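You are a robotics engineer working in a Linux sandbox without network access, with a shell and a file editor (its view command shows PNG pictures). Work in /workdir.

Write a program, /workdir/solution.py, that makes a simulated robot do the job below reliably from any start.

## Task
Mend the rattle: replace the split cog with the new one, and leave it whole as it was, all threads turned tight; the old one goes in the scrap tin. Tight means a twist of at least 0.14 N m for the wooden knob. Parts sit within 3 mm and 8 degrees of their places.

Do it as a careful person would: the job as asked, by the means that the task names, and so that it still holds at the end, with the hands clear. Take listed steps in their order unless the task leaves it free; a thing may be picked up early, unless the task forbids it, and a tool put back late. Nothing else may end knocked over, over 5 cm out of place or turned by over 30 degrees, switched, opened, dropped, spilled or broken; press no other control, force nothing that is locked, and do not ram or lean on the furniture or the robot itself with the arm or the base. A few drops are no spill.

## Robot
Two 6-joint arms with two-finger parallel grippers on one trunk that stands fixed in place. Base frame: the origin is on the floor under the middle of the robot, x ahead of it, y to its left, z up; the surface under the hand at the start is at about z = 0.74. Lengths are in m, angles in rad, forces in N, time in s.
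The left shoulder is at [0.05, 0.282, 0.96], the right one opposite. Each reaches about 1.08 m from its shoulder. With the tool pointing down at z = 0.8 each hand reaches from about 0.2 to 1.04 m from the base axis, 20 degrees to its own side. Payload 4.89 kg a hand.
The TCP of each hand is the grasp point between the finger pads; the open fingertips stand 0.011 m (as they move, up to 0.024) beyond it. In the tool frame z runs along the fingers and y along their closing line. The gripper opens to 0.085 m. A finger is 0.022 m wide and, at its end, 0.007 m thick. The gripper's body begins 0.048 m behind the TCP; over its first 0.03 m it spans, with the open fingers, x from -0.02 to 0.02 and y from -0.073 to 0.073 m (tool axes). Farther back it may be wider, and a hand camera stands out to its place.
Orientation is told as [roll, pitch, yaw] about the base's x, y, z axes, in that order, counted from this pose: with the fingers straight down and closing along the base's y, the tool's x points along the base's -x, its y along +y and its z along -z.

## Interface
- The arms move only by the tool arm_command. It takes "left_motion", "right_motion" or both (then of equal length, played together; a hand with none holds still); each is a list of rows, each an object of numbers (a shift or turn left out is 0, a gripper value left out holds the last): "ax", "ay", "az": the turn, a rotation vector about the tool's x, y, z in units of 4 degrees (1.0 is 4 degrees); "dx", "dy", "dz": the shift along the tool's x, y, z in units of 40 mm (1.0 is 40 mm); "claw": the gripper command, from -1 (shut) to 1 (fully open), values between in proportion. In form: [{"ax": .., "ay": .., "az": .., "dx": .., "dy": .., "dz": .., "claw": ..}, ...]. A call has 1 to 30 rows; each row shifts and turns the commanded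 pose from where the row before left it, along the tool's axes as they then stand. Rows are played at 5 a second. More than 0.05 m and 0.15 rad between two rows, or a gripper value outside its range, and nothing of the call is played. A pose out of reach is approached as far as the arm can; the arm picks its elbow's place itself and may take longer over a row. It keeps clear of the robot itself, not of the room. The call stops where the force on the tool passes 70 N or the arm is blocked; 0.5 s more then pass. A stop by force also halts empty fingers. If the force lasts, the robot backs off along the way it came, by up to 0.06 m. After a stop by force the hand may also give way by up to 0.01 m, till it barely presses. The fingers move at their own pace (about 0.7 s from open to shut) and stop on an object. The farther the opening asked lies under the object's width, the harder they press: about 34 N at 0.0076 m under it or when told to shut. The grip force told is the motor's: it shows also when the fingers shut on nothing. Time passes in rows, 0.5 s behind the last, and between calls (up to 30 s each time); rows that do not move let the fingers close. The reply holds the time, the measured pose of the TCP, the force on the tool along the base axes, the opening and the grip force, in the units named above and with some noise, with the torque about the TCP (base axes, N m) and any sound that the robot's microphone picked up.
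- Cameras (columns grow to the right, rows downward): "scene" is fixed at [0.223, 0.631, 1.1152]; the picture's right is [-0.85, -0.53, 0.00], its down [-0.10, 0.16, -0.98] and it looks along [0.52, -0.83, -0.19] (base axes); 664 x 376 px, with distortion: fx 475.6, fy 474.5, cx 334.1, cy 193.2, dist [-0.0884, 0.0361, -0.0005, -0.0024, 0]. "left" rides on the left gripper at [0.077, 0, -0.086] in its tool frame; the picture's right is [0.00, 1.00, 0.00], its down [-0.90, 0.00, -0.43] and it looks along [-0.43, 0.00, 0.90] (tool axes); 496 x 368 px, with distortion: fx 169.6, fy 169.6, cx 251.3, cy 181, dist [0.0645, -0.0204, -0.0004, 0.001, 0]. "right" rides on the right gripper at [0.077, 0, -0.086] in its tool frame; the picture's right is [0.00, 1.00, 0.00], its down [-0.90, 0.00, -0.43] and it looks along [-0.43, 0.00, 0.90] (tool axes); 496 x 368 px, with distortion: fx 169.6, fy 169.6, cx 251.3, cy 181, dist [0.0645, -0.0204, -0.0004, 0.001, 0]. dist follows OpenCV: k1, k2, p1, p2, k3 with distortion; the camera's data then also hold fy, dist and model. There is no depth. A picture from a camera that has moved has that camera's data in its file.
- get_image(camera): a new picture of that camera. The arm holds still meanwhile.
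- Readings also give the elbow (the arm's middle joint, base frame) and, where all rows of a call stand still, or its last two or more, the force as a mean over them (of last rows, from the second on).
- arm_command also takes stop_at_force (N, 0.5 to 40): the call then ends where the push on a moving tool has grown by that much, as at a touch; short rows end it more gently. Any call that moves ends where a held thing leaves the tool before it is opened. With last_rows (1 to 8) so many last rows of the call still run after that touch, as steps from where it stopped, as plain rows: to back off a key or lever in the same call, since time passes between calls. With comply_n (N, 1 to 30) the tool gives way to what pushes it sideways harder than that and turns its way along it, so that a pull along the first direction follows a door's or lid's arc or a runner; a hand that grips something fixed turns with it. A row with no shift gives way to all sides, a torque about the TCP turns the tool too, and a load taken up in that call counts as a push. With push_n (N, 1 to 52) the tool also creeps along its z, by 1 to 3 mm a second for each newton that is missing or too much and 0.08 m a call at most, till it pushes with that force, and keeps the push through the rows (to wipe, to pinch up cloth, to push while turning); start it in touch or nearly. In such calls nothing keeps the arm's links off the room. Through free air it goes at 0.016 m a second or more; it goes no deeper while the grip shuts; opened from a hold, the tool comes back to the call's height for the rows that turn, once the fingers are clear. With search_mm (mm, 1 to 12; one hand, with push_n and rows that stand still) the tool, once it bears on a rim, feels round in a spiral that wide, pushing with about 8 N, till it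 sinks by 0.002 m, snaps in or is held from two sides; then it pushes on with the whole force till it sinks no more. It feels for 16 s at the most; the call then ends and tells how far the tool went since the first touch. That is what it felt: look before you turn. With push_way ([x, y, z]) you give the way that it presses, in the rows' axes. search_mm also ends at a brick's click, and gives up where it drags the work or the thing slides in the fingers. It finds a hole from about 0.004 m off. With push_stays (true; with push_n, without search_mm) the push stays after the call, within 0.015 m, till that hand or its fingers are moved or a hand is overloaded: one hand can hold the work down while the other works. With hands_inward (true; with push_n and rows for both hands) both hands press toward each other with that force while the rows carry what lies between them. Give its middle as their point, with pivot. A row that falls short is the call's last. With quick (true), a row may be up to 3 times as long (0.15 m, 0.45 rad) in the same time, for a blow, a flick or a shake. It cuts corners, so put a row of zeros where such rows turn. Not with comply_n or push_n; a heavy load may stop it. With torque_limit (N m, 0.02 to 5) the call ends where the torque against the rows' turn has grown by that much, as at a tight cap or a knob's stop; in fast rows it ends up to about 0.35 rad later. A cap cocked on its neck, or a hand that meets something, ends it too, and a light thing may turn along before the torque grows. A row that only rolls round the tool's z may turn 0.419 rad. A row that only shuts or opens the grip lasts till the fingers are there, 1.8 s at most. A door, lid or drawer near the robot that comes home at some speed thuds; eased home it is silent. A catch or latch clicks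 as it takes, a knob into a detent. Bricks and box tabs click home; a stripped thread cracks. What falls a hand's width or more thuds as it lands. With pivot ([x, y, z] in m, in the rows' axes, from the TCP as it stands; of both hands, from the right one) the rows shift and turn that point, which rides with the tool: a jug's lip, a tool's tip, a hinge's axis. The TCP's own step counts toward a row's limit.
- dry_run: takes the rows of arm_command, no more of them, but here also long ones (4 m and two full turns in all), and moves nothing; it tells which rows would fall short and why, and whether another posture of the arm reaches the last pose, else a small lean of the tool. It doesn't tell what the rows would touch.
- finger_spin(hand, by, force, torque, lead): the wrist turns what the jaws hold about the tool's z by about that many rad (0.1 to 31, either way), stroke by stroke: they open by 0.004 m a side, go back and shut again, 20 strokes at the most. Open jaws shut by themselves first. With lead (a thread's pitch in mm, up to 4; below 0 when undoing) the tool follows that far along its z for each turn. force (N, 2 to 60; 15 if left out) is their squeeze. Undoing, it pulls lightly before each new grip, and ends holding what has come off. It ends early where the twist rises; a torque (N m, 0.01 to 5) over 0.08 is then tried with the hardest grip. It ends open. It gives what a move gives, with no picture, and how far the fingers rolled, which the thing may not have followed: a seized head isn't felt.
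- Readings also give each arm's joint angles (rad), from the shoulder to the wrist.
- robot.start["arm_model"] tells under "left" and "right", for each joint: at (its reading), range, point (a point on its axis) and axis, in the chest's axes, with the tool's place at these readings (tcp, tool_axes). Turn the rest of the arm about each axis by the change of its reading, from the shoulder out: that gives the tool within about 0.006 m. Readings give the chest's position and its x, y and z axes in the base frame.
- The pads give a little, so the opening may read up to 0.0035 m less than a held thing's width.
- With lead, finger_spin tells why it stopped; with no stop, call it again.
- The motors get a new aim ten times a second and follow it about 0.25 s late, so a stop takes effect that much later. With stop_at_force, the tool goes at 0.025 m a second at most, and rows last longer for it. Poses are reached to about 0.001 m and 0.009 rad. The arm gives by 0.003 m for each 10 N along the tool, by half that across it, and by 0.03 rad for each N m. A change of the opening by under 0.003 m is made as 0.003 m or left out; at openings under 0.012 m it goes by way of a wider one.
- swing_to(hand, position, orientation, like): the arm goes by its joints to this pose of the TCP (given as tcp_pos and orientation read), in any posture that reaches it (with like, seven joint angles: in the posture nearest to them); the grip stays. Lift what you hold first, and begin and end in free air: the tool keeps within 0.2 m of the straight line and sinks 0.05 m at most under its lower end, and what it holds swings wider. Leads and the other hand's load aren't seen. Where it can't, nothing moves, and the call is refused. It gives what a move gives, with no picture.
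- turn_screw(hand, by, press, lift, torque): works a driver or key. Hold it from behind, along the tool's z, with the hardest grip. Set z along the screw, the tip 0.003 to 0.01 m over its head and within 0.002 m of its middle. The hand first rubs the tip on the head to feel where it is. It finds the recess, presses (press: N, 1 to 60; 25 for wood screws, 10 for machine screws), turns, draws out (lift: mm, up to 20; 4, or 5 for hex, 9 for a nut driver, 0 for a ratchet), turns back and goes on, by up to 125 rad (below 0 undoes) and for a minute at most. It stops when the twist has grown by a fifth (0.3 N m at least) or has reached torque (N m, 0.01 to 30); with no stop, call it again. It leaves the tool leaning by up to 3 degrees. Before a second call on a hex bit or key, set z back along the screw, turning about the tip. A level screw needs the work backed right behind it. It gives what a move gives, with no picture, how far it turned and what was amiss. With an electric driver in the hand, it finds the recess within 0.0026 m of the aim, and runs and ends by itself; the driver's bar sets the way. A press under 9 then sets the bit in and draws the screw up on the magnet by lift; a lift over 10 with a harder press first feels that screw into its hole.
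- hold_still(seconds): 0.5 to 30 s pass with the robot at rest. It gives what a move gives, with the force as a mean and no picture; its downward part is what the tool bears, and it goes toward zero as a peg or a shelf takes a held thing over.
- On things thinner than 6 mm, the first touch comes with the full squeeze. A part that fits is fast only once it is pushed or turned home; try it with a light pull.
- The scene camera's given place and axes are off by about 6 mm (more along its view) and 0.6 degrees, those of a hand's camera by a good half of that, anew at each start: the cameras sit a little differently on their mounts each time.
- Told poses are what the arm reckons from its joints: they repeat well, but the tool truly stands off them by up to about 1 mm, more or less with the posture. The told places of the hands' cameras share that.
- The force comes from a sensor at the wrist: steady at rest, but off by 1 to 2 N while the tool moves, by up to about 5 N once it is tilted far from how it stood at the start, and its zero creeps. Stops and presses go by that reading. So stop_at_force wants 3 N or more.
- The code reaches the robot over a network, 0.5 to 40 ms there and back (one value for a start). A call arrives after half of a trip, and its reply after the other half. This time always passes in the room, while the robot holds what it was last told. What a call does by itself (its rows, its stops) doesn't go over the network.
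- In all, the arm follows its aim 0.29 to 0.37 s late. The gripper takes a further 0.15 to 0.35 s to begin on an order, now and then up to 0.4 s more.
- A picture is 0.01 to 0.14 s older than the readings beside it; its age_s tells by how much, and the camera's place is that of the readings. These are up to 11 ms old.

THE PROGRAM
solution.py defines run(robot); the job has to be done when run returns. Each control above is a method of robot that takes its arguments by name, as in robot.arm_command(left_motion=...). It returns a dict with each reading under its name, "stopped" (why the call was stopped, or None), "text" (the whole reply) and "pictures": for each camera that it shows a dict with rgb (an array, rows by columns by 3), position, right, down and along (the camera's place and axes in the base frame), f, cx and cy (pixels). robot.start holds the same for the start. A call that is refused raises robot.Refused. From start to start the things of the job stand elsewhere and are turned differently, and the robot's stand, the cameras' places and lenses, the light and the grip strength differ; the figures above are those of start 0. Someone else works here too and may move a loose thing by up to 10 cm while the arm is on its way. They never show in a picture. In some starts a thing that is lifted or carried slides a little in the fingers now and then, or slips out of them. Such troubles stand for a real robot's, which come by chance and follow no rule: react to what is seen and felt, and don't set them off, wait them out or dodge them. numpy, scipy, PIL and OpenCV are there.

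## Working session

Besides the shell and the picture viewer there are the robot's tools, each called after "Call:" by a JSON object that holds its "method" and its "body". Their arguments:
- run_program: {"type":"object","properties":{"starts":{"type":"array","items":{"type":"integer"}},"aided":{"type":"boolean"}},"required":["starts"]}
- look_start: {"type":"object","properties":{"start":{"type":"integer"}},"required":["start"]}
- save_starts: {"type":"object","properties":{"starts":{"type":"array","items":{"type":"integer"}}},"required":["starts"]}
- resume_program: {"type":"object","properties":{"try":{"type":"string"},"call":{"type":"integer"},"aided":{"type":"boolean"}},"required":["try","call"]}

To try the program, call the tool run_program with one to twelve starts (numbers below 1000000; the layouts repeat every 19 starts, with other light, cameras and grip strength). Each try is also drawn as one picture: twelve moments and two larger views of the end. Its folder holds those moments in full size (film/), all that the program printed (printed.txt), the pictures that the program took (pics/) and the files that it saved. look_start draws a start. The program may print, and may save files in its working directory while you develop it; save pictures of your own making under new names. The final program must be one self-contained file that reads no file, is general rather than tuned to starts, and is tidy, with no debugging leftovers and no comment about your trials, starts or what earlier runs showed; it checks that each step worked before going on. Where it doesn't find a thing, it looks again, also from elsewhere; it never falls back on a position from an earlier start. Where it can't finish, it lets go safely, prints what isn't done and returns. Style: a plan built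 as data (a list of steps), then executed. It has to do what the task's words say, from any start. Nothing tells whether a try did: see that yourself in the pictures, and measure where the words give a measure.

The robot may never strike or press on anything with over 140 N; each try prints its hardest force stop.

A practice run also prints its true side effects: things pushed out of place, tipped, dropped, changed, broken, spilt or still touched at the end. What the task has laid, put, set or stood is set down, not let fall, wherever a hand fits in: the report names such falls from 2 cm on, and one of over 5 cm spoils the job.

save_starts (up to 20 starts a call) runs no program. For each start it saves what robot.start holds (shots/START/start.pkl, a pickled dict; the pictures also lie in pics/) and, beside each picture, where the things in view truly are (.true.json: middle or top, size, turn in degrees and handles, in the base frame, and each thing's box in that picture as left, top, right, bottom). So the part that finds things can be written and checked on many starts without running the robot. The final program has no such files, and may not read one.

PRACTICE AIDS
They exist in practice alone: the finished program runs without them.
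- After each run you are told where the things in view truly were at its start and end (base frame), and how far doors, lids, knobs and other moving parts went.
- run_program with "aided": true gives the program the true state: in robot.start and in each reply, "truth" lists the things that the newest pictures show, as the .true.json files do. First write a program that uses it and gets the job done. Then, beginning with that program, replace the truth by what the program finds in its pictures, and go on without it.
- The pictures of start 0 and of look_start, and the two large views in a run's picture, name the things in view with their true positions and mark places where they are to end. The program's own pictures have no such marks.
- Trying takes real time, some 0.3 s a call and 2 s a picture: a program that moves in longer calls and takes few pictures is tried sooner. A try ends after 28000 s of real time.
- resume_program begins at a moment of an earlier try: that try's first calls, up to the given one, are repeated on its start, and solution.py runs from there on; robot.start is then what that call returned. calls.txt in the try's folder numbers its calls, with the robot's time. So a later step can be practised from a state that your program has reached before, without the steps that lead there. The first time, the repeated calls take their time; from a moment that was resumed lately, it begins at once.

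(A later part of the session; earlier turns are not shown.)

View /workdir/dev/a.png

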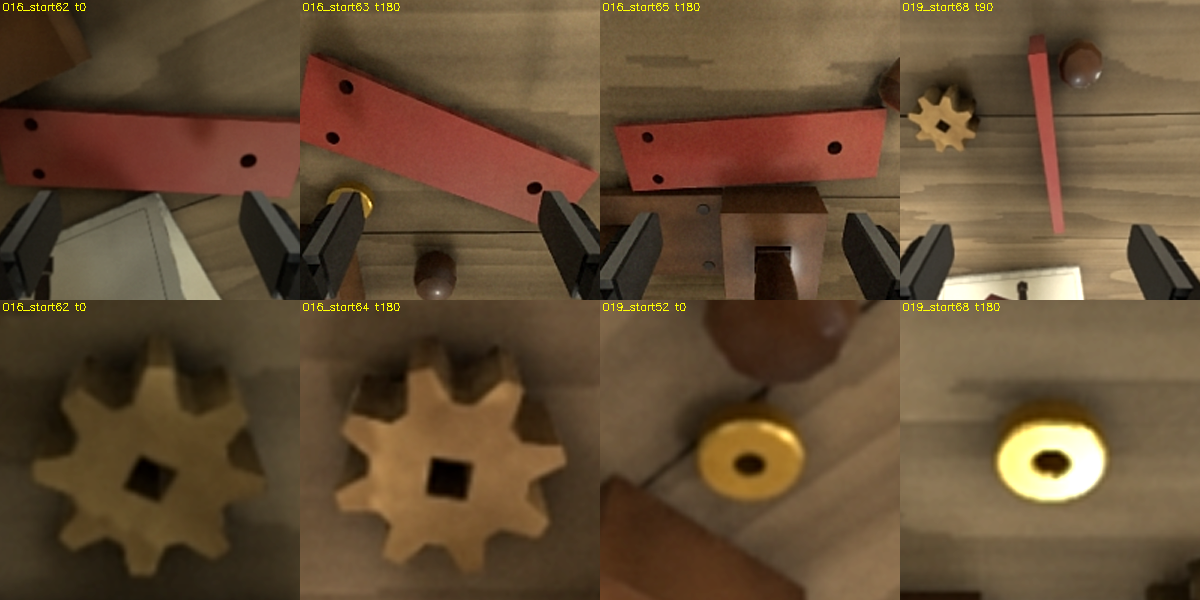

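```bash
cd /workdir && ls && wc -l src/*.py && cat dev/mk.py && cat dev/p_inject.py
```

```text
dev
pics
runs
shots
solution.py
src
start0
   15 src/00_head.py
  115 src/10_geometry.py
   69 src/20_solids.py
   92 src/30_view.py
  160 src/35_fit.py
  111 src/40_things.py
  163 src/45_find.py
  107 src/47_stray.py
  132 src/50_hand.py
   82 src/60_bench.py
  144 src/70_scout.py
  157 src/75_handler.py
  214 src/80_job.py
   33 src/90_plan.py
 1594 total
import sys,glob
# usage: mk.py pattern extra...   builds solution.py from the source parts plus dev parts
parts=sorted(glob.glob('/workdir/src/'+sys.argv[1]+'*.py'))+['/workdir/dev/'+f for f in sys.argv[2:]]
open('/workdir/solution.py','w').write(''.join(open(f).read() for f in parts).rstrip()+'\n')

# ======== development only: made-up mishaps, to exercise the recovery
def inject():
    st={}
    def rng(job):
        if 'rng' not in st:
            s=job.robot.start; st['rng']=np.random.default_rng(int(abs(s['left_tcp_pos'][0]*1e4+s['left_tcp_pos'][1]*1e5))+SEED)
            steps=['set the knob aside','set the collar aside','set the top cheek aside','put the split cog in the scrap tin','fit the new cog','fit the top cheek','fit the collar','screw the knob on tight']
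            st['when']=set(st['rng'].choice(steps,NDROP,replace=False,p=np.array(WEIGHT)/sum(WEIGHT))); say('INJECT',sorted(map(str,st['when'])))
        return st['rng']
    _move=Hand.move
    def move(hand,goal,step=0.035,opening=None,feel=None,slack=0.0):
        job=STATE.get('job')
        if job and hand.load and not feel:
            r=rng(job)
            if STATE['step'] in st['when']:
                if 'left' not in st: st['left']=r.choice([r.uniform(0,0.03),r.uniform(0,0.12),r.uniform(0.05,0.25)]); st['gone']=0
                d=np.linalg.norm(goal.p-hand.aim.p)
                if d>st['left'] or (st['gone']>0.05 and d<0.04 and goal.p[2]<hand.aim.p[2]):
                    way=hand.way_to(goal,step,0.13); k=min(int(len(way)*min(st['left']/d,1)),len(way)-1,25)
                    rows=rows_through(hand.aim,way[:k+3]); rows[k].update(claw(hand.load.width+0.02)); part=hand.load
                    hand.load=hand.held=None; hand.play(rows); hand.aim=hand.pose
                    st['when'].discard(STATE['step']); del st['left']; say('DROP',part.name,'at',np.round(hand.pose.p,3).tolist(),'#',STATE['n'])
                    raise Lost('made-up slip')
                st['left']-=d; st['gone']+=d
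        return _move(hand,goal,step,opening,feel,slack)
    Hand.move=move
SEED=0; NDROP=3; WEIGHT=[1,1,1,1,1,1,1,1]
inject()
```

```bash
cd /workdir && cat src/00_head.py src/10_geometry.py src/20_solids.py src/30_view.py
```

```text
"""Mend the rattle: take it apart, swap the split cog for the new one, and build it up again.

The left hand does the work and its camera does the looking. Lengths are in m, angles in rad.
"""

import heapq
from dataclasses import dataclass, replace
from functools import lru_cache
from itertools import islice, product

import cv2
import numpy as np
from scipy.optimize import least_squares
from scipy.spatial.transform import Rotation

# ---------------------------------------------------------------- geometry

QUARTER = np.pi / 2
UP = np.array([0.0, 0.0, 1.0])
TOOL_DOWN = np.diag([-1.0, 1.0, -1.0])


class Trouble(Exception):
    """A step did not work as it should."""


class Lost(Trouble):
    """The part in work has got away from the fingers and has to be found again."""


def turn(vector):
    return cv2.Rodrigues(np.asarray(vector, float))[0]


def turn_vector(matrix):
    return Rotation.from_matrix(matrix).as_rotvec()


def about_z(angle):
    return turn([0.0, 0.0, angle])


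def about_y(angle):
    return turn([0.0, angle, 0.0])


def wrap(angle, period=2 * np.pi):
    return (angle + period / 2) % period - period / 2


def flat_distance(a, b):
    return float(np.hypot(a[0] - b[0], a[1] - b[1]))


class Pose:
    """A place and an orientation; `a @ b` chains them and `pose(points)` maps points."""

    def __init__(self, p=(0, 0, 0), R=None):
        self.p = np.array(p, float)
        self.R = np.eye(3) if R is None else np.array(R, float)

    def __matmul__(self, other):
        return Pose(self(other.p), self.R @ other.R)

    def __call__(self, points):
        return np.asarray(points, float) @ self.R.T + self.p

    def inverse(self):
        return Pose(-self.p @ self.R, self.R.T)

    def shifted(self, by):
        return Pose(self.p + by, self.R)

    def raised(self, by):
        return self.shifted(by * UP)

    def backed(self, by):
        """Drawn back along its own z."""
        return self.shifted(-by * self.R[:, 2])

    def at_height(self, z):
        return self.raised(z - self.p[2])

    def nudged(self, change):
        """Shifted by change[:3] and turned by change[3:], both along the outer axes."""
        return Pose(self.p + change[:3], turn(change[3:]) @ self.R)

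    @property
    def yaw(self):
        return float(np.arctan2(-self.R[0, 1], self.R[1, 1]))

    @property
    def tilt(self):
        return float(np.arccos(np.clip(self.R[2, 2], -1.0, 1.0)))

    @property
    def level(self):
        return self.tilt < 0.2


def upright(x, y, z, yaw=0.0):
    return Pose((x, y, z), about_z(yaw))


def tool_at(x, y, z, yaw=0.0, pitch=0.0):
    """A pose of the tool with its closing line level. A pitch above 0 raises the side with the camera."""
    return Pose((x, y, z), about_z(yaw) @ TOOL_DOWN @ about_y(pitch))


def yaw_and_lean(tool):
    """Splits the tool's orientation into a turn about the vertical and a lean that follows it."""
    R = tool.R @ TOOL_DOWN
    yaw = float(np.arctan2(R[1, 0] - R[0, 1], R[0, 0] + R[1, 1]))
    return yaw, turn_vector(R @ about_z(-yaw))


def way_between(start, goal, step, turn_step, start_yaw=None):
    """Tool poses along a straight line, the goal last. The wrist turns through 0, never round the back."""
    (yaw0, lean0), (yaw1, lean1) = yaw_and_lean(start), yaw_and_lean(goal)
    if start_yaw is not None:
        yaw0 = start_yaw
    if abs(wrap(yaw1 - yaw0)) < 0.3:
        yaw1 = yaw0 + wrap(yaw1 - yaw0)
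    angle = np.hypot(yaw1 - yaw0, np.linalg.norm(lean1 - lean0))
    count = int(np.ceil(max(np.linalg.norm(goal.p - start.p) / step, angle / turn_step, 1e-9)))
    return [Pose(start.p + share * (goal.p - start.p),
                 turn(lean0 + share * (lean1 - lean0)) @ about_z(yaw0 + share * (yaw1 - yaw0)) @ TOOL_DOWN)
            for share in np.arange(1, count + 1) / count]


# ---------------------------------------------------------------- solids

def block(x0, x1, y0, y1, z0, z1):
    return np.array([(x, y, z) for x in (x0, x1) for y in (y0, y1) for z in (z0, z1)])


def rings(profile, count=48):
    """Points on a turned body, from its profile of (radius, height) pairs."""
    angle = 2 * np.pi * np.arange(count) / count
    return np.concatenate([np.stack([r * np.cos(angle), r * np.sin(angle), 0 * angle + z], -1) for r, z in profile])


def filled(solids, spacing=0.008):
    """Points spread through convex solids that are given by their corners."""
    shares = np.linspace(0.0, 1.0, 7)[:, None, None, None]
    inner = np.concatenate([(c[:, None] + shares * (c[None] - c[:, None])).reshape(-1, 3) for c in solids])
    kept = np.unique(np.round(inner / spacing), axis=0, return_index=True)[1]
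    return np.concatenate([*solids, inner[kept]])


def finger_length(opening):
    """How far the fingertips stand beyond the TCP; they swing back as they open."""
    return float(np.interp(opening, [0.025, 0.035, 0.045, 0.055, 0.065, 0.075, 0.085],
                           [0.0239, 0.023, 0.0216, 0.0199, 0.0173, 0.0144, 0.0107]))


def gripper_solids(opening):
    """The gripper as convex solids in the tool's frame."""
    tip, half = finger_length(opening), opening / 2
    finger = [
        block(-0.011, 0.011, half, half + 0.008, tip - 0.038, tip),
        np.vstack([block(-0.009, 0.009, half + 0.007, half + 0.012, tip - 0.012, tip - 0.012),
                   block(-0.014, 0.014, half + 0.007, half + 0.021, tip - 0.035, tip - 0.05)]),
        np.vstack([block(-0.02, 0.02, half + 0.001, half + 0.032, tip - 0.042, tip - 0.05),
                   block(-0.02, 0.02, 0.006, 0.064 + 0.11 * opening, -0.08, -0.085)]),
    ]
    palm = np.vstack([block(-0.02, 0.02, -0.018, 0.018, -0.048, -0.05),
                      block(-0.026, 0.026, -0.03, 0.03, -0.06, -0.062),
                      block(-0.036, 0.036, -0.04, 0.04, -0.08, -0.085)])
    return [*finger, *(solid * (1, -1, 1) for solid in finger), palm]


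@lru_cache
def hand_points(millimetres):
    """Points all over the gripper at this opening, its camera and the wrist."""
    camera = block(0.04, 0.1, -0.022, 0.022, -0.125, -0.072)
    wrist = rings([(0.043, -0.08), (0.046, -0.15), (0.065, -0.19), (0.065, -0.28)], 8)
    return np.concatenate([filled(gripper_solids(millimetres / 1000)), filled([camera, wrist], 0.015)])


class Obstacle:
    """A box that the hand has to keep off."""

    def __init__(self, pose, x0, x1, y0, y1, z0, z1):
        self.corners = pose(block(x0, x1, y0, y1, z0, z1))
        self.inward = (pose @ Pose(((x0 + x1) / 2, (y0 + y1) / 2, (z0 + z1) / 2))).inverse()
        self.half = np.array([x1 - x0, y1 - y0, z1 - z0]) / 2

    def distance(self, points):
        """To the nearest of the points; below 0 if one lies inside."""
        beyond = np.abs(self.inward(points)) - self.half
        return float((np.linalg.norm(np.maximum(beyond, 0.0), axis=1) + np.minimum(beyond.max(1), 0.0)).min())


def clearance(points, poses, obstacles):
    swept = np.concatenate([pose(points) for pose in poses])
    return min(obstacle.distance(swept) for obstacle in obstacles)


# ---------------------------------------------------------------- pictures

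DARK = 4.0  # added to each colour, so that the logarithms of dark pixels stay calm


class Camera:
    """What is known of one hand's camera: its mount on the tool and the table's colour in it."""

    def __init__(self, tool, picture):
        told = Pose(picture["position"], np.array([picture[k] for k in ("right", "down", "along")]).T)
        self.mount = tool.inverse() @ told
        self.mount.R = turn(turn_vector(self.mount.R))
        rgb = np.asarray(picture["rgb"], np.float32)
        self.wood = table_colour(rgb)


def table_colour(rgb):
    """The commonest colour in the middle of a picture taken over the table."""
    rows, columns = rgb.shape[:2]
    middle = cv2.blur(rgb, (5, 5))[int(0.3 * rows):int(0.6 * rows), int(0.15 * columns):int(0.85 * columns)]
    middle = middle.reshape(-1, 3) + DARK
    tint = np.log(middle[:, :2] / middle[:, 1:])
    centre = np.median(tint, axis=0)
    for _ in range(3):
        apart = np.linalg.norm(tint - centre, axis=1)
        near = apart <= np.percentile(apart, 50)
        centre = np.median(tint[near], axis=0)
    return np.median(middle[near], axis=0)


class View:
    """One picture of a hand's camera, with the pose of the tool at that moment."""

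    def __init__(self, picture, tool, opening, camera):
        self.tool, self.camera = tool, camera
        self.focal = np.array([picture["f"], picture.get("fy", picture["f"])])
        self.centre = np.array([picture["cx"], picture["cy"]])
        self.dist = np.array(picture.get("dist", np.zeros(5)), float)
        rgb = (np.asarray(picture["rgb"], np.float32) + DARK) / camera.wood.astype(np.float32)
        self.rgb = cv2.GaussianBlur(rgb, (0, 0), 0.6)
        self.clear = np.pad(np.ones(np.subtract(rgb.shape[:2], 4), np.float32), 2)
        for solid in gripper_solids(opening):
            self.blank(self.clear, tool(solid))

    @property
    def eye(self):
        return self.tool @ self.camera.mount

    def project(self, points, eye=None):
        q = (eye or self.eye).inverse()(points)
        depth = np.maximum(q[..., 2], 1e-4)
        x, y = q[..., 0] / depth, q[..., 1] / depth
        k1, k2, p1, p2, k3 = self.dist
        r2 = np.minimum(x * x + y * y, 3.0)
        gain = 1 + r2 * (k1 + r2 * (k2 + r2 * k3))
        return np.stack([x * gain + 2 * p1 * x * y + p2 * (r2 + 2 * x * x),
                         y * gain + 2 * p2 * x * y + p1 * (r2 + 2 * y * y)], -1) * self.focal + self.centre

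    def blank(self, image, solid):
        """Sets those pixels of the image to 0 that this convex solid covers."""
        depth = self.eye.inverse()(solid)[:, 2] - 0.01
        ahead = depth > 0
        if ahead.any():
            share = depth[ahead, None] / (depth[ahead, None] - depth[~ahead])
            cut = solid[ahead, None] + share[..., None] * (solid[~ahead] - solid[ahead, None])
            corners = self.project(np.concatenate([solid[ahead], cut.reshape(-1, 3)]))
            cv2.fillConvexPoly(image, cv2.convexHull(corners.round().astype(np.int32)), 0.0)

    def colours(self, pixels):
        return sample(self.rgb, pixels)

    def shows(self, pixels):
        return sample(self.clear, pixels) > 0.99


def sample(image, pixels):
    """Interpolates an image at an array of (column, row) pairs."""
    flat = np.clip(pixels, -100, 3000).reshape(-1, 2).astype(np.float32)
    count = len(flat)
    flat = np.concatenate([flat, np.zeros((256 - count % 256, 2), np.float32)]).reshape(-1, 256, 2)
    values = cv2.remap(image, flat, None, cv2.INTER_LINEAR, borderMode=cv2.BORDER_REPLICATE)
    return values.reshape((-1,) + image.shape[2:])[:count].reshape(pixels.shape[:-1] + image.shape[2:])


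def tints(rgb):
    """Redness, yellowness and lightness. The first two are 0 for the table's wood, in shadow too."""
    log = np.log(np.maximum(rgb, 1e-3))
    light = log.mean(-1)
    shade = np.minimum(light, 0.0)
    return log[..., 0] - log[..., 1] + 0.04 * shade, log[..., 1] - log[..., 2] + 0.125 * shade, light
```

```bash
cd /workdir && cat src/35_fit.py src/40_things.py
```

```text
# ---------------------------------------------------------------- fitting outlines to pictures

def between(value, zero, one):
    return np.clip((value - zero) / (one - zero), 0.0, 1.0)


def likeness(material, rgb):
    """From 0 to 1: how much these colours look like the material."""
    red, yellow, light = tints(rgb)
    if material == "paint":
        return between(red - 0.7 * yellow, 0.3, 0.42)
    if material == "brass":
        return between(yellow + 0.4 * np.maximum(light - 0.3, 0.0), 0.28, 0.4) * between(red, 0.25, 0.17)
    if material == "boxwood":
        return between(yellow, 0.05, 0.12) * between(yellow, 0.45, 0.35) * between(red - 0.25 * yellow, 0.13, 0.08)
    if material == "walnut":
        return (between(red - 0.3 * yellow, 0.05, 0.11) * between(red - 0.7 * yellow, 0.42, 0.32)
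                * between(light, 0.0, -0.25))
    if material == "grey":
        return between(red + yellow, -0.12, -0.2) * between(red, -0.02, -0.06) * between(red, -0.3, -0.22)
    if material == "paper":
        return between(red + yellow, -0.09, -0.16) * between(red, -0.24, -0.18) * between(light, -0.3, 0.0)
    return between(np.hypot(red, 0.7 * yellow), 0.09, 0.06)


class Edges:
    """Points on a thing's edges, in its own frame, each with a step along its edge.

    Seen from above, the material lies to the left of each step. `contrast` holds two ways to weigh
    the logarithms of red, green and blue; by one of them the material outdoes what lies beyond it.
    """

    def __init__(self, points, steps, contrast, weight=1.0):
        self.points, self.steps = np.array(points, float), np.array(steps, float)
        self.contrast = np.broadcast_to(np.array(contrast, float), (len(self.points), 2, 3)).copy()
        self.weight = np.broadcast_to(np.array(weight, float), len(self.points)).copy()

    def __add__(self, other):
        return Edges(*(np.concatenate([getattr(self, k), getattr(other, k)])
                       for k in ("points", "steps", "contrast", "weight")))

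    def in_picture(self, view, pose, eye=None):
        """Pixels of the points, and unit normals that point away from the material."""
        pixels = view.project(pose(self.points), eye)
        along = view.project(pose(self.points + 1e-4 * self.steps), eye) - pixels
        along /= np.linalg.norm(along, axis=-1, keepdims=True) + 1e-12
        return pixels, np.stack([-along[:, 1], along[:, 0]], -1)


def along_path(corners, z, spacing, contrast, weight=1.0, closed=True):
    corners = np.array(corners, float)
    points, steps = [], []
    for a, b in zip(corners if closed else corners[:-1], np.roll(corners, -1, 0)):
        length = np.linalg.norm(b - a)
        count = max(1, int(length / spacing))
        for share in (np.arange(count) + 1) / (count + 1):
            points.append([*(a + share * (b - a)), z])
            steps.append([*((b - a) / length), 0.0])
    return Edges(points, steps, contrast, weight)


def around_circle(x, y, z, radius, count, contrast, weight=1.0, hole=False):
    angle = 2 * np.pi * (np.arange(count) + 0.5) / count
    out = np.stack([np.cos(angle), np.sin(angle), 0 * angle], -1)
    return Edges([x, y, z] + radius * out, np.cross(UP, out) * (-1 if hole else 1), contrast, weight)


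def rectangle(x0, x1, y0, y1):
    return [(x0, y0), (x1, y0), (x1, y1), (x0, y1)]


EDGE_CONTRAST = 0.06


def measure_edges(view, edges, pixels, normals, reach):
    """For each point: how many pixels along its normal the edge lies, and how clear it is (0 to 1)."""
    offsets = np.arange(-reach - 1.0, reach + 1.01, 0.5)
    spots = pixels[:, None] + offsets[None, :, None] * normals[:, None]
    rgb = view.colours(spots)
    fall = rgb[:, :-2] - rgb[:, 2:]
    relative = np.einsum("psc,pkc->psk", fall / rgb[:, 1:-1], edges.contrast).max(-1)
    size = np.linalg.norm(fall, axis=-1)
    peak = np.zeros(size.shape, bool)
    peak[:, 1:-1] = (size[:, 1:-1] >= size[:, :-2]) & (size[:, 1:-1] > size[:, 2:])
    clarity = np.tanh(np.maximum(relative, 0) / (2 * EDGE_CONTRAST)) * peak
    best = np.argmax(clarity * np.exp(-0.5 * (offsets[1:-1] / reach) ** 2), 1).clip(1, size.shape[1] - 2)
    row = np.arange(len(best))
    before, at, after = (size[row, best + k] for k in (-1, 0, 1))
    fine = np.clip(0.5 * (before - after) / np.minimum(before - 2 * at + after, -1e-9), -0.5, 0.5)
    shown = view.shows(pixels - 1.5 * normals) & view.shows(pixels + 1.5 * normals)
    return offsets[1:-1][best] + 0.5 * fine, clarity[row, best] * shown, shown


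def fit_edges(scene, spread, reaches=(3.0, 2.0, 1.5, 1.5), start=None):
    """Finds the parameters at which a model's edges lie on those in the pictures.

    `scene(parameters)` lists (view, edges, pose of the thing, pose of the camera). The parameters
    are held toward 0 by their `spread`. Also returns the share of visible points that found an edge.
    """
    spread = np.array(spread, float)
    value = np.zeros(len(spread)) if start is None else np.array(start, float)
    support = 0.0
    for reach in reaches:
        items = scene(value)
        probes = [scene(value + 1e-5 * axis) for axis in np.eye(len(value))]
        slopes, offsets, weights, clear, visible = [], [], [], [], []
        for i, (view, edges, pose, eye) in enumerate(items):
            pixels, normals = edges.in_picture(view, pose, eye)
            offset, clarity, shown = measure_edges(view, edges, pixels, normals, reach)
            moved = [view.project(probe[i][2](probe[i][1].points), probe[i][3]) - pixels for probe in probes]
            slopes.append(np.stack([(m * normals).sum(-1) / 1e-5 for m in moved], -1))
            offsets.append(offset)
            weights.append(clarity * edges.weight)
            clear.append(clarity)
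            visible.append(shown)
        slopes, offsets, weights, clear, visible = map(np.concatenate, (slopes, offsets, weights, clear, visible))
        change = np.zeros(len(value))
        for scale in np.array([1.0, 0.5, 0.3, 0.25]) * reach:
            trust = weights / (1 + ((offsets - slopes @ change) / scale) ** 2) ** 2
            change = np.linalg.solve(slopes.T @ (slopes * trust[:, None]) + np.diag(spread ** -2.0),
                                     slopes.T @ (offsets * trust) - value / spread ** 2)
        value = value + change
        found = (np.abs(offsets - slopes @ change) < 0.8) & (clear > 0.25)
        support = found.sum() / max(visible.sum(), 0.35 * len(visible))
    return value, float(support)


def best_of(view, edges, pose, shifts, turns=(0.0,)):
    """Of all the shifts (base axes) and turns about its own z, the pose with the clearest edges."""
    log = cv2.GaussianBlur(np.log(view.rgb), (0, 0), 0.6)
    slope_u, slope_v = (cv2.Sobel(log, cv2.CV_32F, *order, ksize=3, scale=0.125) for order in ((1, 0), (0, 1)))
    best = (-np.inf, pose)
    for angle in turns:
        turned = Pose(pose.p, pose.R @ about_z(angle))
        normals = edges.in_picture(view, turned)[1]
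        pixels = view.project(turned(edges.points)[None] + shifts[:, None])
        fall = -(sample(slope_u, pixels) * normals[:, :1] + sample(slope_v, pixels) * normals[:, 1:])
        relative = np.einsum("spc,pkc->spk", fall, edges.contrast).max(-1)
        clarity = np.tanh(relative / (2 * EDGE_CONTRAST)) * view.shows(pixels)
        scores = clarity @ edges.weight / edges.weight.sum()
        if scores.max() > best[0]:
            best = (float(scores.max()), turned.shifted(shifts[scores.argmax()]))
    return best[1], best[0]


def lattice(reach, step, rise=0.0):
    side = np.arange(-round(reach / step), round(reach / step) + 1) * step
    heights = np.arange(-round(rise / step), round(rise / step) + 1) * step
    return np.stack(np.meshgrid(side, side, heights), -1).reshape(-1, 3)


def silhouette(body, view, pose, count, contrast, weight=1.0):
    """The outline that a convex body has in this view."""
    angle = 2 * np.pi * np.arange(count) / count
    outward = np.stack([np.cos(angle), np.sin(angle)], -1)
    outermost = np.argmax(view.project(pose(body)) @ outward.T, 0)
    steps = np.stack([outward[:, 1], -outward[:, 0], 0 * angle], -1) @ view.eye.R.T @ pose.R
    return Edges(body[outermost], steps, contrast, weight)


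# ---------------------------------------------------------------- the things of the job

# Weights of log red, green and blue by which a material stands out from what lies round it.
REDDER, YELLOWER, GREYER = (1.0, -1.0, 0.0), (0.5, 0.8, -1.3), (-1.2, 0.0, 1.2)
LIGHTER, DARKER = (0.4, 0.3, 0.0), (-0.35, -0.35, 0.0)
PAINT, BOXWOOD, BRASS, WALNUT = (REDDER, LIGHTER), (YELLOWER, LIGHTER), (YELLOWER, LIGHTER), (REDDER, DARKER)
GREY, PAPER, HOLE = (GREYER, DARKER), (GREYER, LIGHTER), (LIGHTER, LIGHTER)


@dataclass(frozen=True, eq=False)
class Thing:
    """Something on the table. Its own frame has its origin in the middle of its foot."""
    name: str
    material: str
    size: tuple                 # along its own x, y and z
    period: float               # the least turn after which it looks the same; 0 if it is round
    contrast: tuple             # of its outline
    edges: Edges                # on its upper face
    body: np.ndarray = None     # its hull, if it is a turned piece
    seat: Pose = None           # its place in the rattle, from the spindle at the table's height
    width: float = 0.0          # between the pads
    depth: float = 0.0          # of its middle beyond the TCP
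    grip_period: float = np.pi  # between the ways that the fingers can close on it

    def outline(self, view, pose):
        if self.period:
            return self.edges
        outline = silhouette(self.body, view, pose, 40, self.contrast)
        return outline + self.edges if self.edges else outline

    def middle(self, pose):
        return pose((0.0, 0.0, self.size[2] / 2))

    def leaning(self, pose, tilt, toward):
        """The pose with the same middle whose axis is tilted so far, and toward that bearing."""
        R = about_z(toward) @ about_y(tilt)
        return Pose(self.middle(pose) - R[:, 2] * self.size[2] / 2, R)

    @property
    def solid(self):
        x, y, z = self.size
        return block(-x / 2, x / 2, -y / 2, y / 2, 0.0, z) if self.body is None else self.body


COG_HEIGHT, SQUARE = 0.026, 0.0046


def cog_edges(contrast):
    tooth = [(0.0181, 6.7), (0.0261, 17.55), (0.0261, 27.45), (0.0181, 38.3)]
    corners = [about_z(np.radians(45 * k + angle))[:2, 0] * radius for k in range(8) for radius, angle in tooth]
    hole = rectangle(-SQUARE, SQUARE, -SQUARE, SQUARE)[::-1]
    return along_path(corners, COG_HEIGHT, 0.0028, contrast) + along_path(hole, COG_HEIGHT, 0.0022, HOLE, 2.0)


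def cheek_edges():
    edges = along_path(rectangle(-0.086, 0.086, -0.024, 0.024), 0.011, 0.004, PAINT)
    for x, y, radius in ((0.066, 0.0156, 0.0037), (0.066, -0.0156, 0.0037), (-0.056, 0.0, 0.0043)):
        edges += around_circle(x, y, 0.011, radius, 10, HOLE, hole=True)
    return edges


LEAFLET_FACE = Pose((0.0, -0.0955, 0.004), turn((np.radians(60), 0.0, 0.0)))


def leaflet_edges():
    face = along_path(rectangle(-0.21, 0.21, 0.0, 0.3), 0.0, 0.012, PAPER)
    return Edges(LEAFLET_FACE(face.points), face.steps @ LEAFLET_FACE.R.T, PAPER)


KNOB = Thing("wooden knob", "walnut", (0.031, 0.031, 0.027), 0.0, WALNUT, None,
             rings([(0.0105, 0.0), (0.0152, 0.007), (0.0154, 0.014), (0.0144, 0.02), (0.0129, 0.0245),
                    (0.004, 0.027)], 40),
             Pose((0.0, 0.0, 0.161)), 0.032, 0.011, np.pi / 8)
COLLAR = Thing("brass collar", "brass", (0.028, 0.028, 0.01), 0.0, BRASS,
               around_circle(0.0, 0.0, 0.01, 0.0041, 14, HOLE, hole=True),
               rings([(0.0132, 0.0), (0.014, 0.001), (0.014, 0.009), (0.0132, 0.01)], 40),
               Pose((0.0, 0.0, 0.1484)), 0.028, 0.02, np.pi / 8)
CHEEK = Thing("top cheek", "paint", (0.172, 0.048, 0.011), 2 * np.pi, PAINT, cheek_edges(), None,
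              Pose((0.056, 0.0, 0.1384), about_y(-0.017)), 0.048, 0.017)
NEW_COG = Thing("new cog", "boxwood", (0.05, 0.05, COG_HEIGHT), QUARTER, BOXWOOD, cog_edges(BOXWOOD),
                rings([(0.0255, 0.0), (0.0255, COG_HEIGHT)], 40), Pose((0.0, 0.0, 0.111)), 0.0496, 0.012, np.pi / 4)
OLD_COG = replace(NEW_COG, name="split cog", material="grey", contrast=GREY, edges=cog_edges(GREY))
TIN = Thing("scrap tin", "grey", (0.13, 0.1, 0.028), np.pi, PAPER,
            along_path(rectangle(-0.065, 0.065, -0.05, 0.05), 0.028, 0.006, PAPER))
LEAFLET = Thing("leaflet", "paper", (0.42, 0.193, 0.265), 2 * np.pi, PAPER, leaflet_edges())

# The rattle, from its spindle at the table's height, with x along its frame.
SPINDLE_TIP = 0.173
THREAD_START = 0.168
OPEN_FRAME = (along_path(rectangle(0.102, 0.142, -0.024, 0.024), 0.139, 0.004, PAINT)
              + along_path([(0.1, 0.024), (-0.03, 0.024), (-0.03, -0.024), (0.1, -0.024)], 0.111, 0.005, PAINT,
                           closed=False))
FRAME_HEAD = Pose((0.122, 0.0, 0.139))
STAND_BOXES = [(-0.034, 0.165, -0.041, 0.041, 0.0, 0.011), (-0.034, 0.034, -0.041, 0.041, 0.0, 0.041),
               (-0.017, 0.136, -0.017, 0.017, 0.0, 0.1), (-0.004, 0.004, -0.004, 0.004, 0.1, SPINDLE_TIP)]
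FRAME_BOXES = [(-0.03, 0.142, -0.024, 0.024, 0.1, 0.111), (0.102, 0.142, -0.024, 0.024, 0.1, 0.139),
               (0.021, 0.102, -0.002, 0.002, 0.111, 0.136), (0.118, 0.126, -0.02, 0.02, 0.139, 0.148)]
TIN_FLOOR = 0.004
TIN_BOXES = [(-0.065, 0.065, -0.05, -0.046, 0.0, 0.028), (-0.065, 0.065, 0.046, 0.05, 0.0, 0.028),
             (-0.065, -0.061, -0.05, 0.05, 0.0, 0.028), (0.061, 0.065, -0.05, 0.05, 0.0, 0.028)]


def obstacles_of(thing, pose):
    if thing is LEAFLET:
        return [Obstacle(pose @ LEAFLET_FACE, -0.212, 0.212, -0.003, 0.303, -0.1, 0.003)]
    if thing is TIN:
        return [Obstacle(pose, *box) for box in TIN_BOXES]
    x, y, z = thing.size
    return [Obstacle(pose, -x / 2, x / 2, -y / 2, y / 2, 0.0, z)]
```

```bash
cd /workdir && cat src/45_find.py src/47_stray.py src/50_hand.py
```

```text
# ---------------------------------------------------------------- finding things

CELL = 0.0025


def ground_plan(around, reach):
    side = np.arange(-round(reach / CELL), round(reach / CELL) + 1) * CELL
    return np.stack(np.meshgrid(around[0] + side, around[1] + side, [0.0]), -1)[:, :, 0]


def material_map(view, material, plan, z):
    """How much each cell of the plan looks like the material at this height; 0 where it is not seen."""
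    pixels = view.project(plan + z * UP)
    return likeness(material, view.colours(pixels)) * view.shows(pixels)


@lru_cache(maxsize=None)
def stencil(thing, yaw):
    """Weights on a ground plan: they add up to 1 over the thing and to -1 in a band round it."""
    length, breadth = np.array(thing.size[:2]) / 2
    band = np.clip(0.5 * breadth, 0.01, 0.03)
    cells = ground_plan((0.0, 0.0), np.hypot(length, breadth) + 2 * band) @ about_z(yaw)
    x, y = cells[..., 0], cells[..., 1]
    if thing.body is not None:
        beyond = np.hypot(x, y) - length
        inside, outside = beyond < -0.15 * length, (beyond > 0.004) & (beyond < 0.004 + band)
    else:
        beyond = np.maximum(np.abs(x) - length, np.abs(y) - breadth)
        inside, outside = beyond < 0, (beyond > 0.002) & (beyond < 0.002 + band)
    return (inside / inside.sum() - outside / outside.sum()).astype(np.float32)


def search_plan(thing, around, reach):
    """A ground plan with room for the thing's stencil wherever its middle is within reach."""
    return ground_plan(around, reach + len(stencil(thing, 0.0)) // 2 * CELL)


def patches(likeness_map, plan, thing, foot, count):
    """The places on a search plan that are shaped most like the thing, as (score, pose)."""
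    yaws = [0.0] if thing.body is not None else np.radians(np.arange(0, 180, 7.5))
    scores = np.array([cv2.filter2D(likeness_map.astype(np.float32), -1, stencil(thing, yaw),
                                    borderType=cv2.BORDER_CONSTANT) for yaw in yaws])
    inner = slice(len(stencil(thing, 0.0)) // 2, -(len(stencil(thing, 0.0)) // 2))
    scores, plan = scores[:, inner, inner], plan[inner, inner]
    best, found = scores.max(0), []
    for _ in range(count):
        row, column = np.unravel_index(best.argmax(), best.shape)
        x, y = plan[row, column, :2]
        found.append((float(best[row, column]), upright(x, y, foot, yaws[scores[:, row, column].argmax()])))
        best[np.hypot(plan[..., 0] - x, plan[..., 1] - y) < max(thing.size[1], 0.03)] = -1.0
    return found


def refine(thing, views, pose, spread, reaches=(3.0, 2.0, 1.5, 1.5), axes=np.eye(3), start=None):
    """Fits the thing's pose to the pictures; `spread` holds its shift and turn along the given axes."""
    outlines = [thing.outline(view, pose) for view in views]

    def changed(change):
        return pose.nudged(np.concatenate([axes @ change[:3], axes @ change[3:]]))

    change, support = fit_edges(
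        lambda change: [(view, edges, changed(change), view.eye) for view, edges in zip(views, outlines)],
        np.maximum(spread, 1e-6), reaches, start)
    return changed(change), support


def settle(thing, view, guess, reach):
    """The pose of a thing that lies level within `reach` of the guess, and the support that it has."""
    pixel = np.linalg.norm(guess.p - view.eye.p) / view.focal[0]
    if thing.period == QUARTER:
        turns = np.radians(np.arange(-20, 25, 5))
    elif thing.period:
        turns = np.radians(np.arange(-6, 7, 2))
    else:
        turns = [0.0]
    if thing is CHEEK:
        turns = np.concatenate([turns, turns + np.pi])
    pose = best_of(view, thing.outline(view, guess), guess, lattice(reach, max(pixel, reach / 8)), turns)[0]
    pose, support = refine(thing, [view], pose, (0.004, 0.004, 0.0, 0.0, 0.0, 0.08 if thing.period else 0.0))
    if thing.period == QUARTER:
        pose = squared_up(view, pose)
    return pose, support


def squared_up(view, pose):
    """A cog's teeth repeat every eighth of a turn; the dark corners of its square hole tell which it is."""
    light = tints(view.colours(view.project(pose(rings([(1.15 * SQUARE, COG_HEIGHT)], 8)))))[2]
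    return pose if light[1::2].mean() < light[0::2].mean() else pose @ Pose(R=about_z(np.pi / 4))


def sightings(thing, view, around, reach, foot, count=3):
    """Where the thing may lie with its foot at this height, as (sureness, pose), the surest first."""
    plan = search_plan(thing, around, reach)
    height = (0.85 if thing.period else 0.55) * thing.size[2]
    found = []
    for score, guess in patches(material_map(view, thing.material, plan, foot + height), plan, thing, foot, count):
        if score > 0.1:
            pose, support = settle(thing, view, guess, 0.006 + 0.05 * thing.size[0] if thing.period else 0.003)
            found.append((score * support, pose))
    return sorted(found, key=lambda sighting: -sighting[0])


def find_leaflet(views, rattle):
    """The pose of the leaflet that leans on its prop somewhere near, facing the robot; None if there is none."""
    x, y = np.meshgrid(np.arange(-0.27, 0.28, 0.06), [-0.03, 0.015, 0.07, 0.15, 0.23])
    sign = np.where((np.abs(x) < 0.22) & (y > 0), 1.0, -1.0).ravel()
    face = LEAFLET_FACE(np.stack([0.93 * x, y, 0 * x], -1).reshape(-1, 3))
    face[:, 2] = np.maximum(face[:, 2], 0.0)
    places = rattle.p + lattice(0.3, 0.02) + (0.25, 0.0, 0.0)
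    paper = [cv2.blur((likeness("paper", view.rgb) - 0.4) * view.clear, (5, 5)) for view in views]
    score, pose = 0.0, None
    for yaw in np.radians(np.arange(-150, -29, 6)):
        points = places[:, None] + face @ about_z(yaw).T
        scores = sum(sample(image, view.project(points)) @ sign for view, image in zip(views, paper))
        if scores.max() > score:
            score, pose = scores.max(), Pose(places[scores.argmax()], about_z(yaw))
    if pose is None:
        return None
    pose, support = refine(LEAFLET, views, pose, (0.02, 0.02, 0.0, 0.0, 0.0, 0.1), (12.0, 8.0, 5.0, 3.0, 2.0))
    return pose if support > 0.3 else None


def knob_end_first(view, cheek):
    """The cheek's pose, turned if need be so that its spindle hole lies at the end with the knob."""
    knob = CHEEK.seat.inverse() @ KNOB.seat.raised(0.015)
    ways = [cheek, cheek @ Pose(R=about_z(np.pi))]
    paint = [likeness("paint", view.colours(view.project((way @ knob)(rings([(0.008, 0.0)], 8))))).mean()
             for way in ways]
    return ways[int(np.argmin(paint))]


def calibrate(camera, views, cheek):
    """Fits the top cheek's pose and the camera's mount to views from several sides, and corrects the mount."""
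    def posed(change):
        return cheek.nudged([*change[:3], 0.0, 0.0, change[3]]), camera.mount.nudged(change[4:])

    def scene(change):
        pose, mount = posed(change)
        return [(view, CHEEK.edges, pose, view.tool @ mount) for view in views]

    change, support = fit_edges(scene, [0.005, 0.005, 0.0003, 0.05] + [0.004] * 3 + [0.008] * 3,
                                (10.0, 8.0, 6.0, 4.0, 3.0, 2.0, 1.5, 1.5))
    pose, camera.mount = posed(change)
    return pose, support


def shows_a_cog(view, tin):
    """Whether the tin's floor, which is smooth when it is empty, shows the dark nooks of a cog."""
    floor = lattice(0.052, 0.002)
    pixels = view.project(tin(floor[np.abs(floor[:, 1]) < 0.037] + TIN_FLOOR * UP))
    nook = int(0.016 * view.focal[0] / np.linalg.norm(view.eye.p - tin.p)) | 1
    darkness = cv2.morphologyEx(tints(view.rgb)[2], cv2.MORPH_BLACKHAT, np.ones((nook, nook)))
    return np.percentile(sample(darkness, pixels) * view.shows(pixels), 99) > 0.45


def frame_seen(view, frame):
    """The pose of the open frame, which can only have turned about its spindle, and the support that it has."""
    guess = best_of(view, OPEN_FRAME, frame, np.zeros((1, 3)), np.radians(np.arange(-60, 60, 0.5)))[0]
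    change, support = fit_edges(lambda change: [(view, OPEN_FRAME, guess.nudged([*change[:2], 0, 0, 0, change[2]]),
                                                 view.eye)], (0.0001, 0.0001, 0.02))
    return guess.nudged([0.0, 0.0, 0.0, 0.0, 0.0, change[2]]), support


# ---------------------------------------------------------------- finding things that have fallen or been moved

BEARINGS = rings([(1.0, 0.0)], 24)[:, :2]


def novelty(thing, before, now, origin):
    """Where the thing's colour shows now but did not before. `origin` is where the thing itself lay then."""
    earlier = cv2.dilate(likeness(thing.material, before.rgb), np.ones((3, 3)))
    before.blank(earlier, origin(thing.solid))
    return np.maximum(likeness(thing.material, now.rgb) - earlier, 0.0)


def likeliest(thing, views, images, plan, heights, obstacles, count):
    """The level poses on which several views agree best, as (score, pose); an image marks the thing in each."""
    found = []
    for z in heights:
        marked = shown = 0.0
        for view, image in zip(views, images):
            clear = view.clear.copy()
            for obstacle in obstacles:
                if obstacle.corners[:, 2].max() > z:
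                    view.blank(clear, np.maximum(obstacle.corners, (-np.inf, -np.inf, z)))
            pixels = view.project(plan + z * UP)
            marked, shown = marked + sample(image * clear, pixels), shown + sample(clear, pixels)
        found += patches(marked / np.maximum(shown, 2.0), plan, thing, z - thing.size[2] / 2, count)
    best = []
    for score, pose in sorted(found, key=lambda entry: -entry[0]):
        if all(flat_distance(pose.p, other.p) > 0.04 for _, other in best):
            best.append((score, pose))
    return best[:count]


def extents(thing, view, middle):
    """How far the patch of the thing's colour round this point reaches in the picture, along each bearing."""
    centre = view.project(middle)
    reach = view.focal[0] * (0.55 * np.linalg.norm(thing.size[1:]) + 0.006) / view.eye.inverse()(middle)[2]
    pixels = centre + lattice(reach, 0.33)[:, :2]
    pixels = pixels[np.linalg.norm(pixels - centre, axis=1) < reach]
    pixels = pixels[likeness(thing.material, view.colours(pixels)) > 0.5]
    return np.sort(np.vstack([pixels, [centre] * 4]) @ BEARINGS.T, 0)[-4]


def lie_of_disc(thing, views, guess):
    """The pose of a cog or collar, from the outlines of its colour. In doubt it lies level."""
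    seen = np.concatenate([extents(thing, view, thing.middle(guess)) for view in views])

    def posed(values):
        tilt, toward = np.hypot(*values[3:5]), np.arctan2(values[4], values[3])
        return thing.leaning(guess.shifted(0.01 * values[:3]), wrap(tilt, np.pi), toward)

    def misfit(values):
        points = posed(values)(thing.body)
        return np.concatenate([(view.project(points) @ BEARINGS.T).max(0) for view in views]) + values[5] - seen

    limits = np.array([2.0, 2.0, 2.0, np.pi, np.pi, 1.0])
    fits = [least_squares(misfit, [0.0, 0.0, 0.0, *lean, 0.0], bounds=(-limits, limits), loss="cauchy", f_scale=0.5,
                          max_nfev=30) for lean in [(0.01, 0.0), *(0.6 * BEARINGS[::6]), *(1.4 * BEARINGS[::4])]]
    return posed(min(fits, key=lambda fit: fit.cost / len(seen) - 0.03 * posed(fit.x).level).x)


def lie_of_knob(views, guess):
    """The knob's pose. Its bore shows from some side, darker than all round it, unless it stands upright."""
    def placed(pose):
        return refine(KNOB, views, pose, (0.003, 0.003, 0.003, 0.0, 0.0, 0.0), (4.0, 3.0, 2.0, 1.5))[0]

    pose = placed(guess)
    ways = [KNOB.leaning(pose, *np.radians(lean)) for lean in product(range(84, 181, 6), range(0, 360, 6))]
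    mouth = rings([(0.0015, 0.002), (0.0068, 0.002)], 16)
    mouths, outward = np.array([way(mouth) for way in ways]), np.array([-way.R[:, 2] for way in ways])
    darkness = []
    for view in views:
        sight = view.eye.p - KNOB.middle(pose)
        light = tints(view.colours(view.project(mouths)))[2]
        facing = outward @ sight > 0.25 * np.linalg.norm(sight)
        darkness.append(facing * (np.percentile(light[:, 16:], 15, axis=1) - light[:, :16].mean(1)))
    darkness = np.max(darkness, 0)
    return placed(ways[darkness.argmax()]) if darkness.max() > 0.4 else pose


def lie_of_slab(thing, views, guess):
    """The pose of the cheek or the tin, from its edges."""
    fits = [refine(thing, views, guess @ Pose(R=about_z(way)), (0.005, 0.005, 0.005, 0.1, 0.1, 0.05),
                   (8.0, 6.0, 4.0, 3.0, 2.0, 1.5, 1.5)) for way in (0.0, np.pi)]
    return max(fits, key=lambda fit: fit[1])[0]


def pinpoint(thing, views, guess, obstacles):
    """The level pose near the guess on which close views agree best; None if the thing is not there."""
    middle = thing.middle(guess)
    score, pose = likeliest(thing, views, [likeness(thing.material, view.rgb) for view in views],
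                            search_plan(thing, middle, 0.012 + 0.1 * thing.size[0]),
                            middle[2] + np.arange(-0.021, 0.022, 0.003), obstacles, 1)[0]
    return pose if score > 0.45 else None


def lie_of(thing, views, guess, table):
    """How a loose thing lies, from close views of several sides."""
    if thing is KNOB:
        pose = lie_of_knob(views, guess)
    else:
        pose = lie_of_slab(thing, views, guess) if thing.body is None else lie_of_disc(thing, views, guess)
    if pose.tilt < (0.04 if thing is CHEEK else 0.2):
        pose = thing.leaning(pose, 0.0, pose.yaw)
    afloat = pose(thing.solid)[:, 2].min() - table
    return pose.raised(-afloat) if afloat < 0.006 else pose


# ---------------------------------------------------------------- the hands

ROW_SHIFT, ROW_TURN, ROWS_IN_A_CALL = 0.04, np.radians(4), 30
FULLY_OPEN = 0.085


def rows_through(start, poses):
    rows = []
    for before, after in zip([start, *poses], poses):
        step = before.inverse() @ after
        values = [*(step.p / ROW_SHIFT), *(turn_vector(step.R) / ROW_TURN)]
        rows.append({key: float(value) for key, value in zip(("dx", "dy", "dz", "ax", "ay", "az"), values)})
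    return rows


def claw(opening):
    return {"claw": float(np.clip(2 * opening / FULLY_OPEN - 1, -1.0, 1.0))}


class Hand:
    """One arm. `pose` is where its tool is measured to be, `aim` where it was last told to be.

    `load` is the part in its fingers, and `held` the pose of that part in the tool's frame.
    """

    def __init__(self, robot, side):
        self.robot, self.side = robot, side
        self.camera = self.load = self.held = None
        self.read(robot.start)
        self.aim = self.pose
        self.steady = False

    def read(self, reply):
        position, angles, joints, self.opening = (
            reply[f"{self.side}_{name}"] for name in ("tcp_pos", "orientation", "joint angles", "opening"))
        self.pose = Pose(position, Rotation.from_euler("xyz", angles).as_matrix() @ TOOL_DOWN)
        self.wrist = (joints[-1] - joints[0]) * (1 if self.side == "left" else -1)
        self.stopped, self.text = reply["stopped"], reply["text"]
        if "left the tool" in self.text or self.load and self.opening < self.load.width - 0.008:
            self.aim, self.load, self.held = self.pose, None, None
            raise Lost("it slipped out of the fingers")

    def way_to(self, goal, step, turn_step):
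        yaw = self.wrist + wrap(yaw_and_lean(self.aim)[0] - self.wrist)
        return way_between(self.aim, goal, step, turn_step, yaw)

    def play(self, rows, **options):
        self.steady = False
        self.read(self.robot.arm_command(**{f"{self.side}_motion": rows}, **options))

    def move(self, goal, step=0.035, opening=None, feel=None, slack=0.0):
        """Goes straight to the goal, or as near as it can within `slack`.

        With `feel` it ends at a touch of that force, and tells whether it did.
        """
        way = self.way_to(goal, step, 0.13) + ([] if feel else [goal] * 2)
        while way:
            poses, way = way[:ROWS_IN_A_CALL], way[ROWS_IN_A_CALL:]
            rows = rows_through(self.aim, poses)
            if opening is not None:
                rows[0].update(claw(opening))
            self.play(rows, **({"stop_at_force": feel} if feel else {}))
            if self.stopped:
                self.aim = self.nearest_on([self.aim, *poses])
                if feel:
                    return True
                raise Trouble(f"the {self.side} hand was stopped on its way: {self.stopped}")
            self.aim = poses[-1]
        miss = self.pose.p - goal.p
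        if np.linalg.norm(miss) > 0.006:
            self.aim = self.pose
            if np.linalg.norm(miss) > slack:
                raise Trouble(f"the {self.side} hand fell {np.linalg.norm(miss):.3f} m short of its goal")
        elif not feel:
            self.aim = goal.nudged(0.4 * np.array([*miss, *turn_vector(self.pose.R @ goal.R.T)]))
            self.steady = True
        return False

    def nearest_on(self, way):
        """Where on this way the tool has stopped."""
        along = way[-1].p - way[0].p
        share = np.clip((self.pose.p - way[0].p) @ along / max(along @ along, 1e-12), 0.0, 1.0)
        return Pose(way[0].p + share * along, turn(share * turn_vector(way[-1].R @ way[0].R.T)) @ way[0].R)

    def reaches(self, goals):
        way = self.way_to(goals[0], 0.3, 1.0)
        for start, goal in zip(goals, goals[1:]):
            way += way_between(start, goal, 0.3, 1.0)
        reply = self.robot.dry_run(**{f"{self.side}_motion": rows_through(self.aim, way)})
        return "every row is in reach" in reply["text"]

    def grip(self, opening):
        self.play([claw(opening)])

    def take_hold(self, part, pose):
        """Counts the part as held. The fingers have centred it, and turned it parallel to themselves."""
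        closing = self.pose.R[:, 1]
        twist = wrap(self.pose.yaw - pose.yaw, part.grip_period) if part.period else 0.0
        pose = Pose(pose.p + closing * (closing @ (self.pose.p - pose.p)), about_z(twist) @ pose.R)
        self.load, self.held = part, self.pose.inverse() @ pose

    def unload(self):
        """Counts the held part as held no longer, and tells its pose."""
        pose, self.load, self.held = self.pose @ self.held, None, None
        return pose

    def points(self, opening):
        """Points all over the hand and what it holds, in the tool's frame."""
        points = hand_points(round(1000 * opening))
        return np.concatenate([points, self.held(filled([self.load.solid]))]) if self.load else points

    def spin_till(self, end, lead, **options):
        """Turns what is between the jaws along its thread, either way. Tells whether that came to this end."""
        self.steady = False
        for _ in range(8):
            self.read(self.robot.finger_spin(hand=self.side, by=31.0 * np.sign(lead), lead=lead, force=30, **options))
            self.aim = self.pose
            if end in self.text:
                return True
            if "nothing" in (self.stopped or ""):
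                raise Lost("it is not between the fingers")
        return False

    def look(self):
        if not self.steady:
            self.play([{}, {}])
            self.steady = True
        picture = self.robot.get_image(camera=self.side)["pictures"][self.side]
        self.camera = self.camera or Camera(self.pose, picture)
        return View(picture, self.pose, self.opening, self.camera)
```

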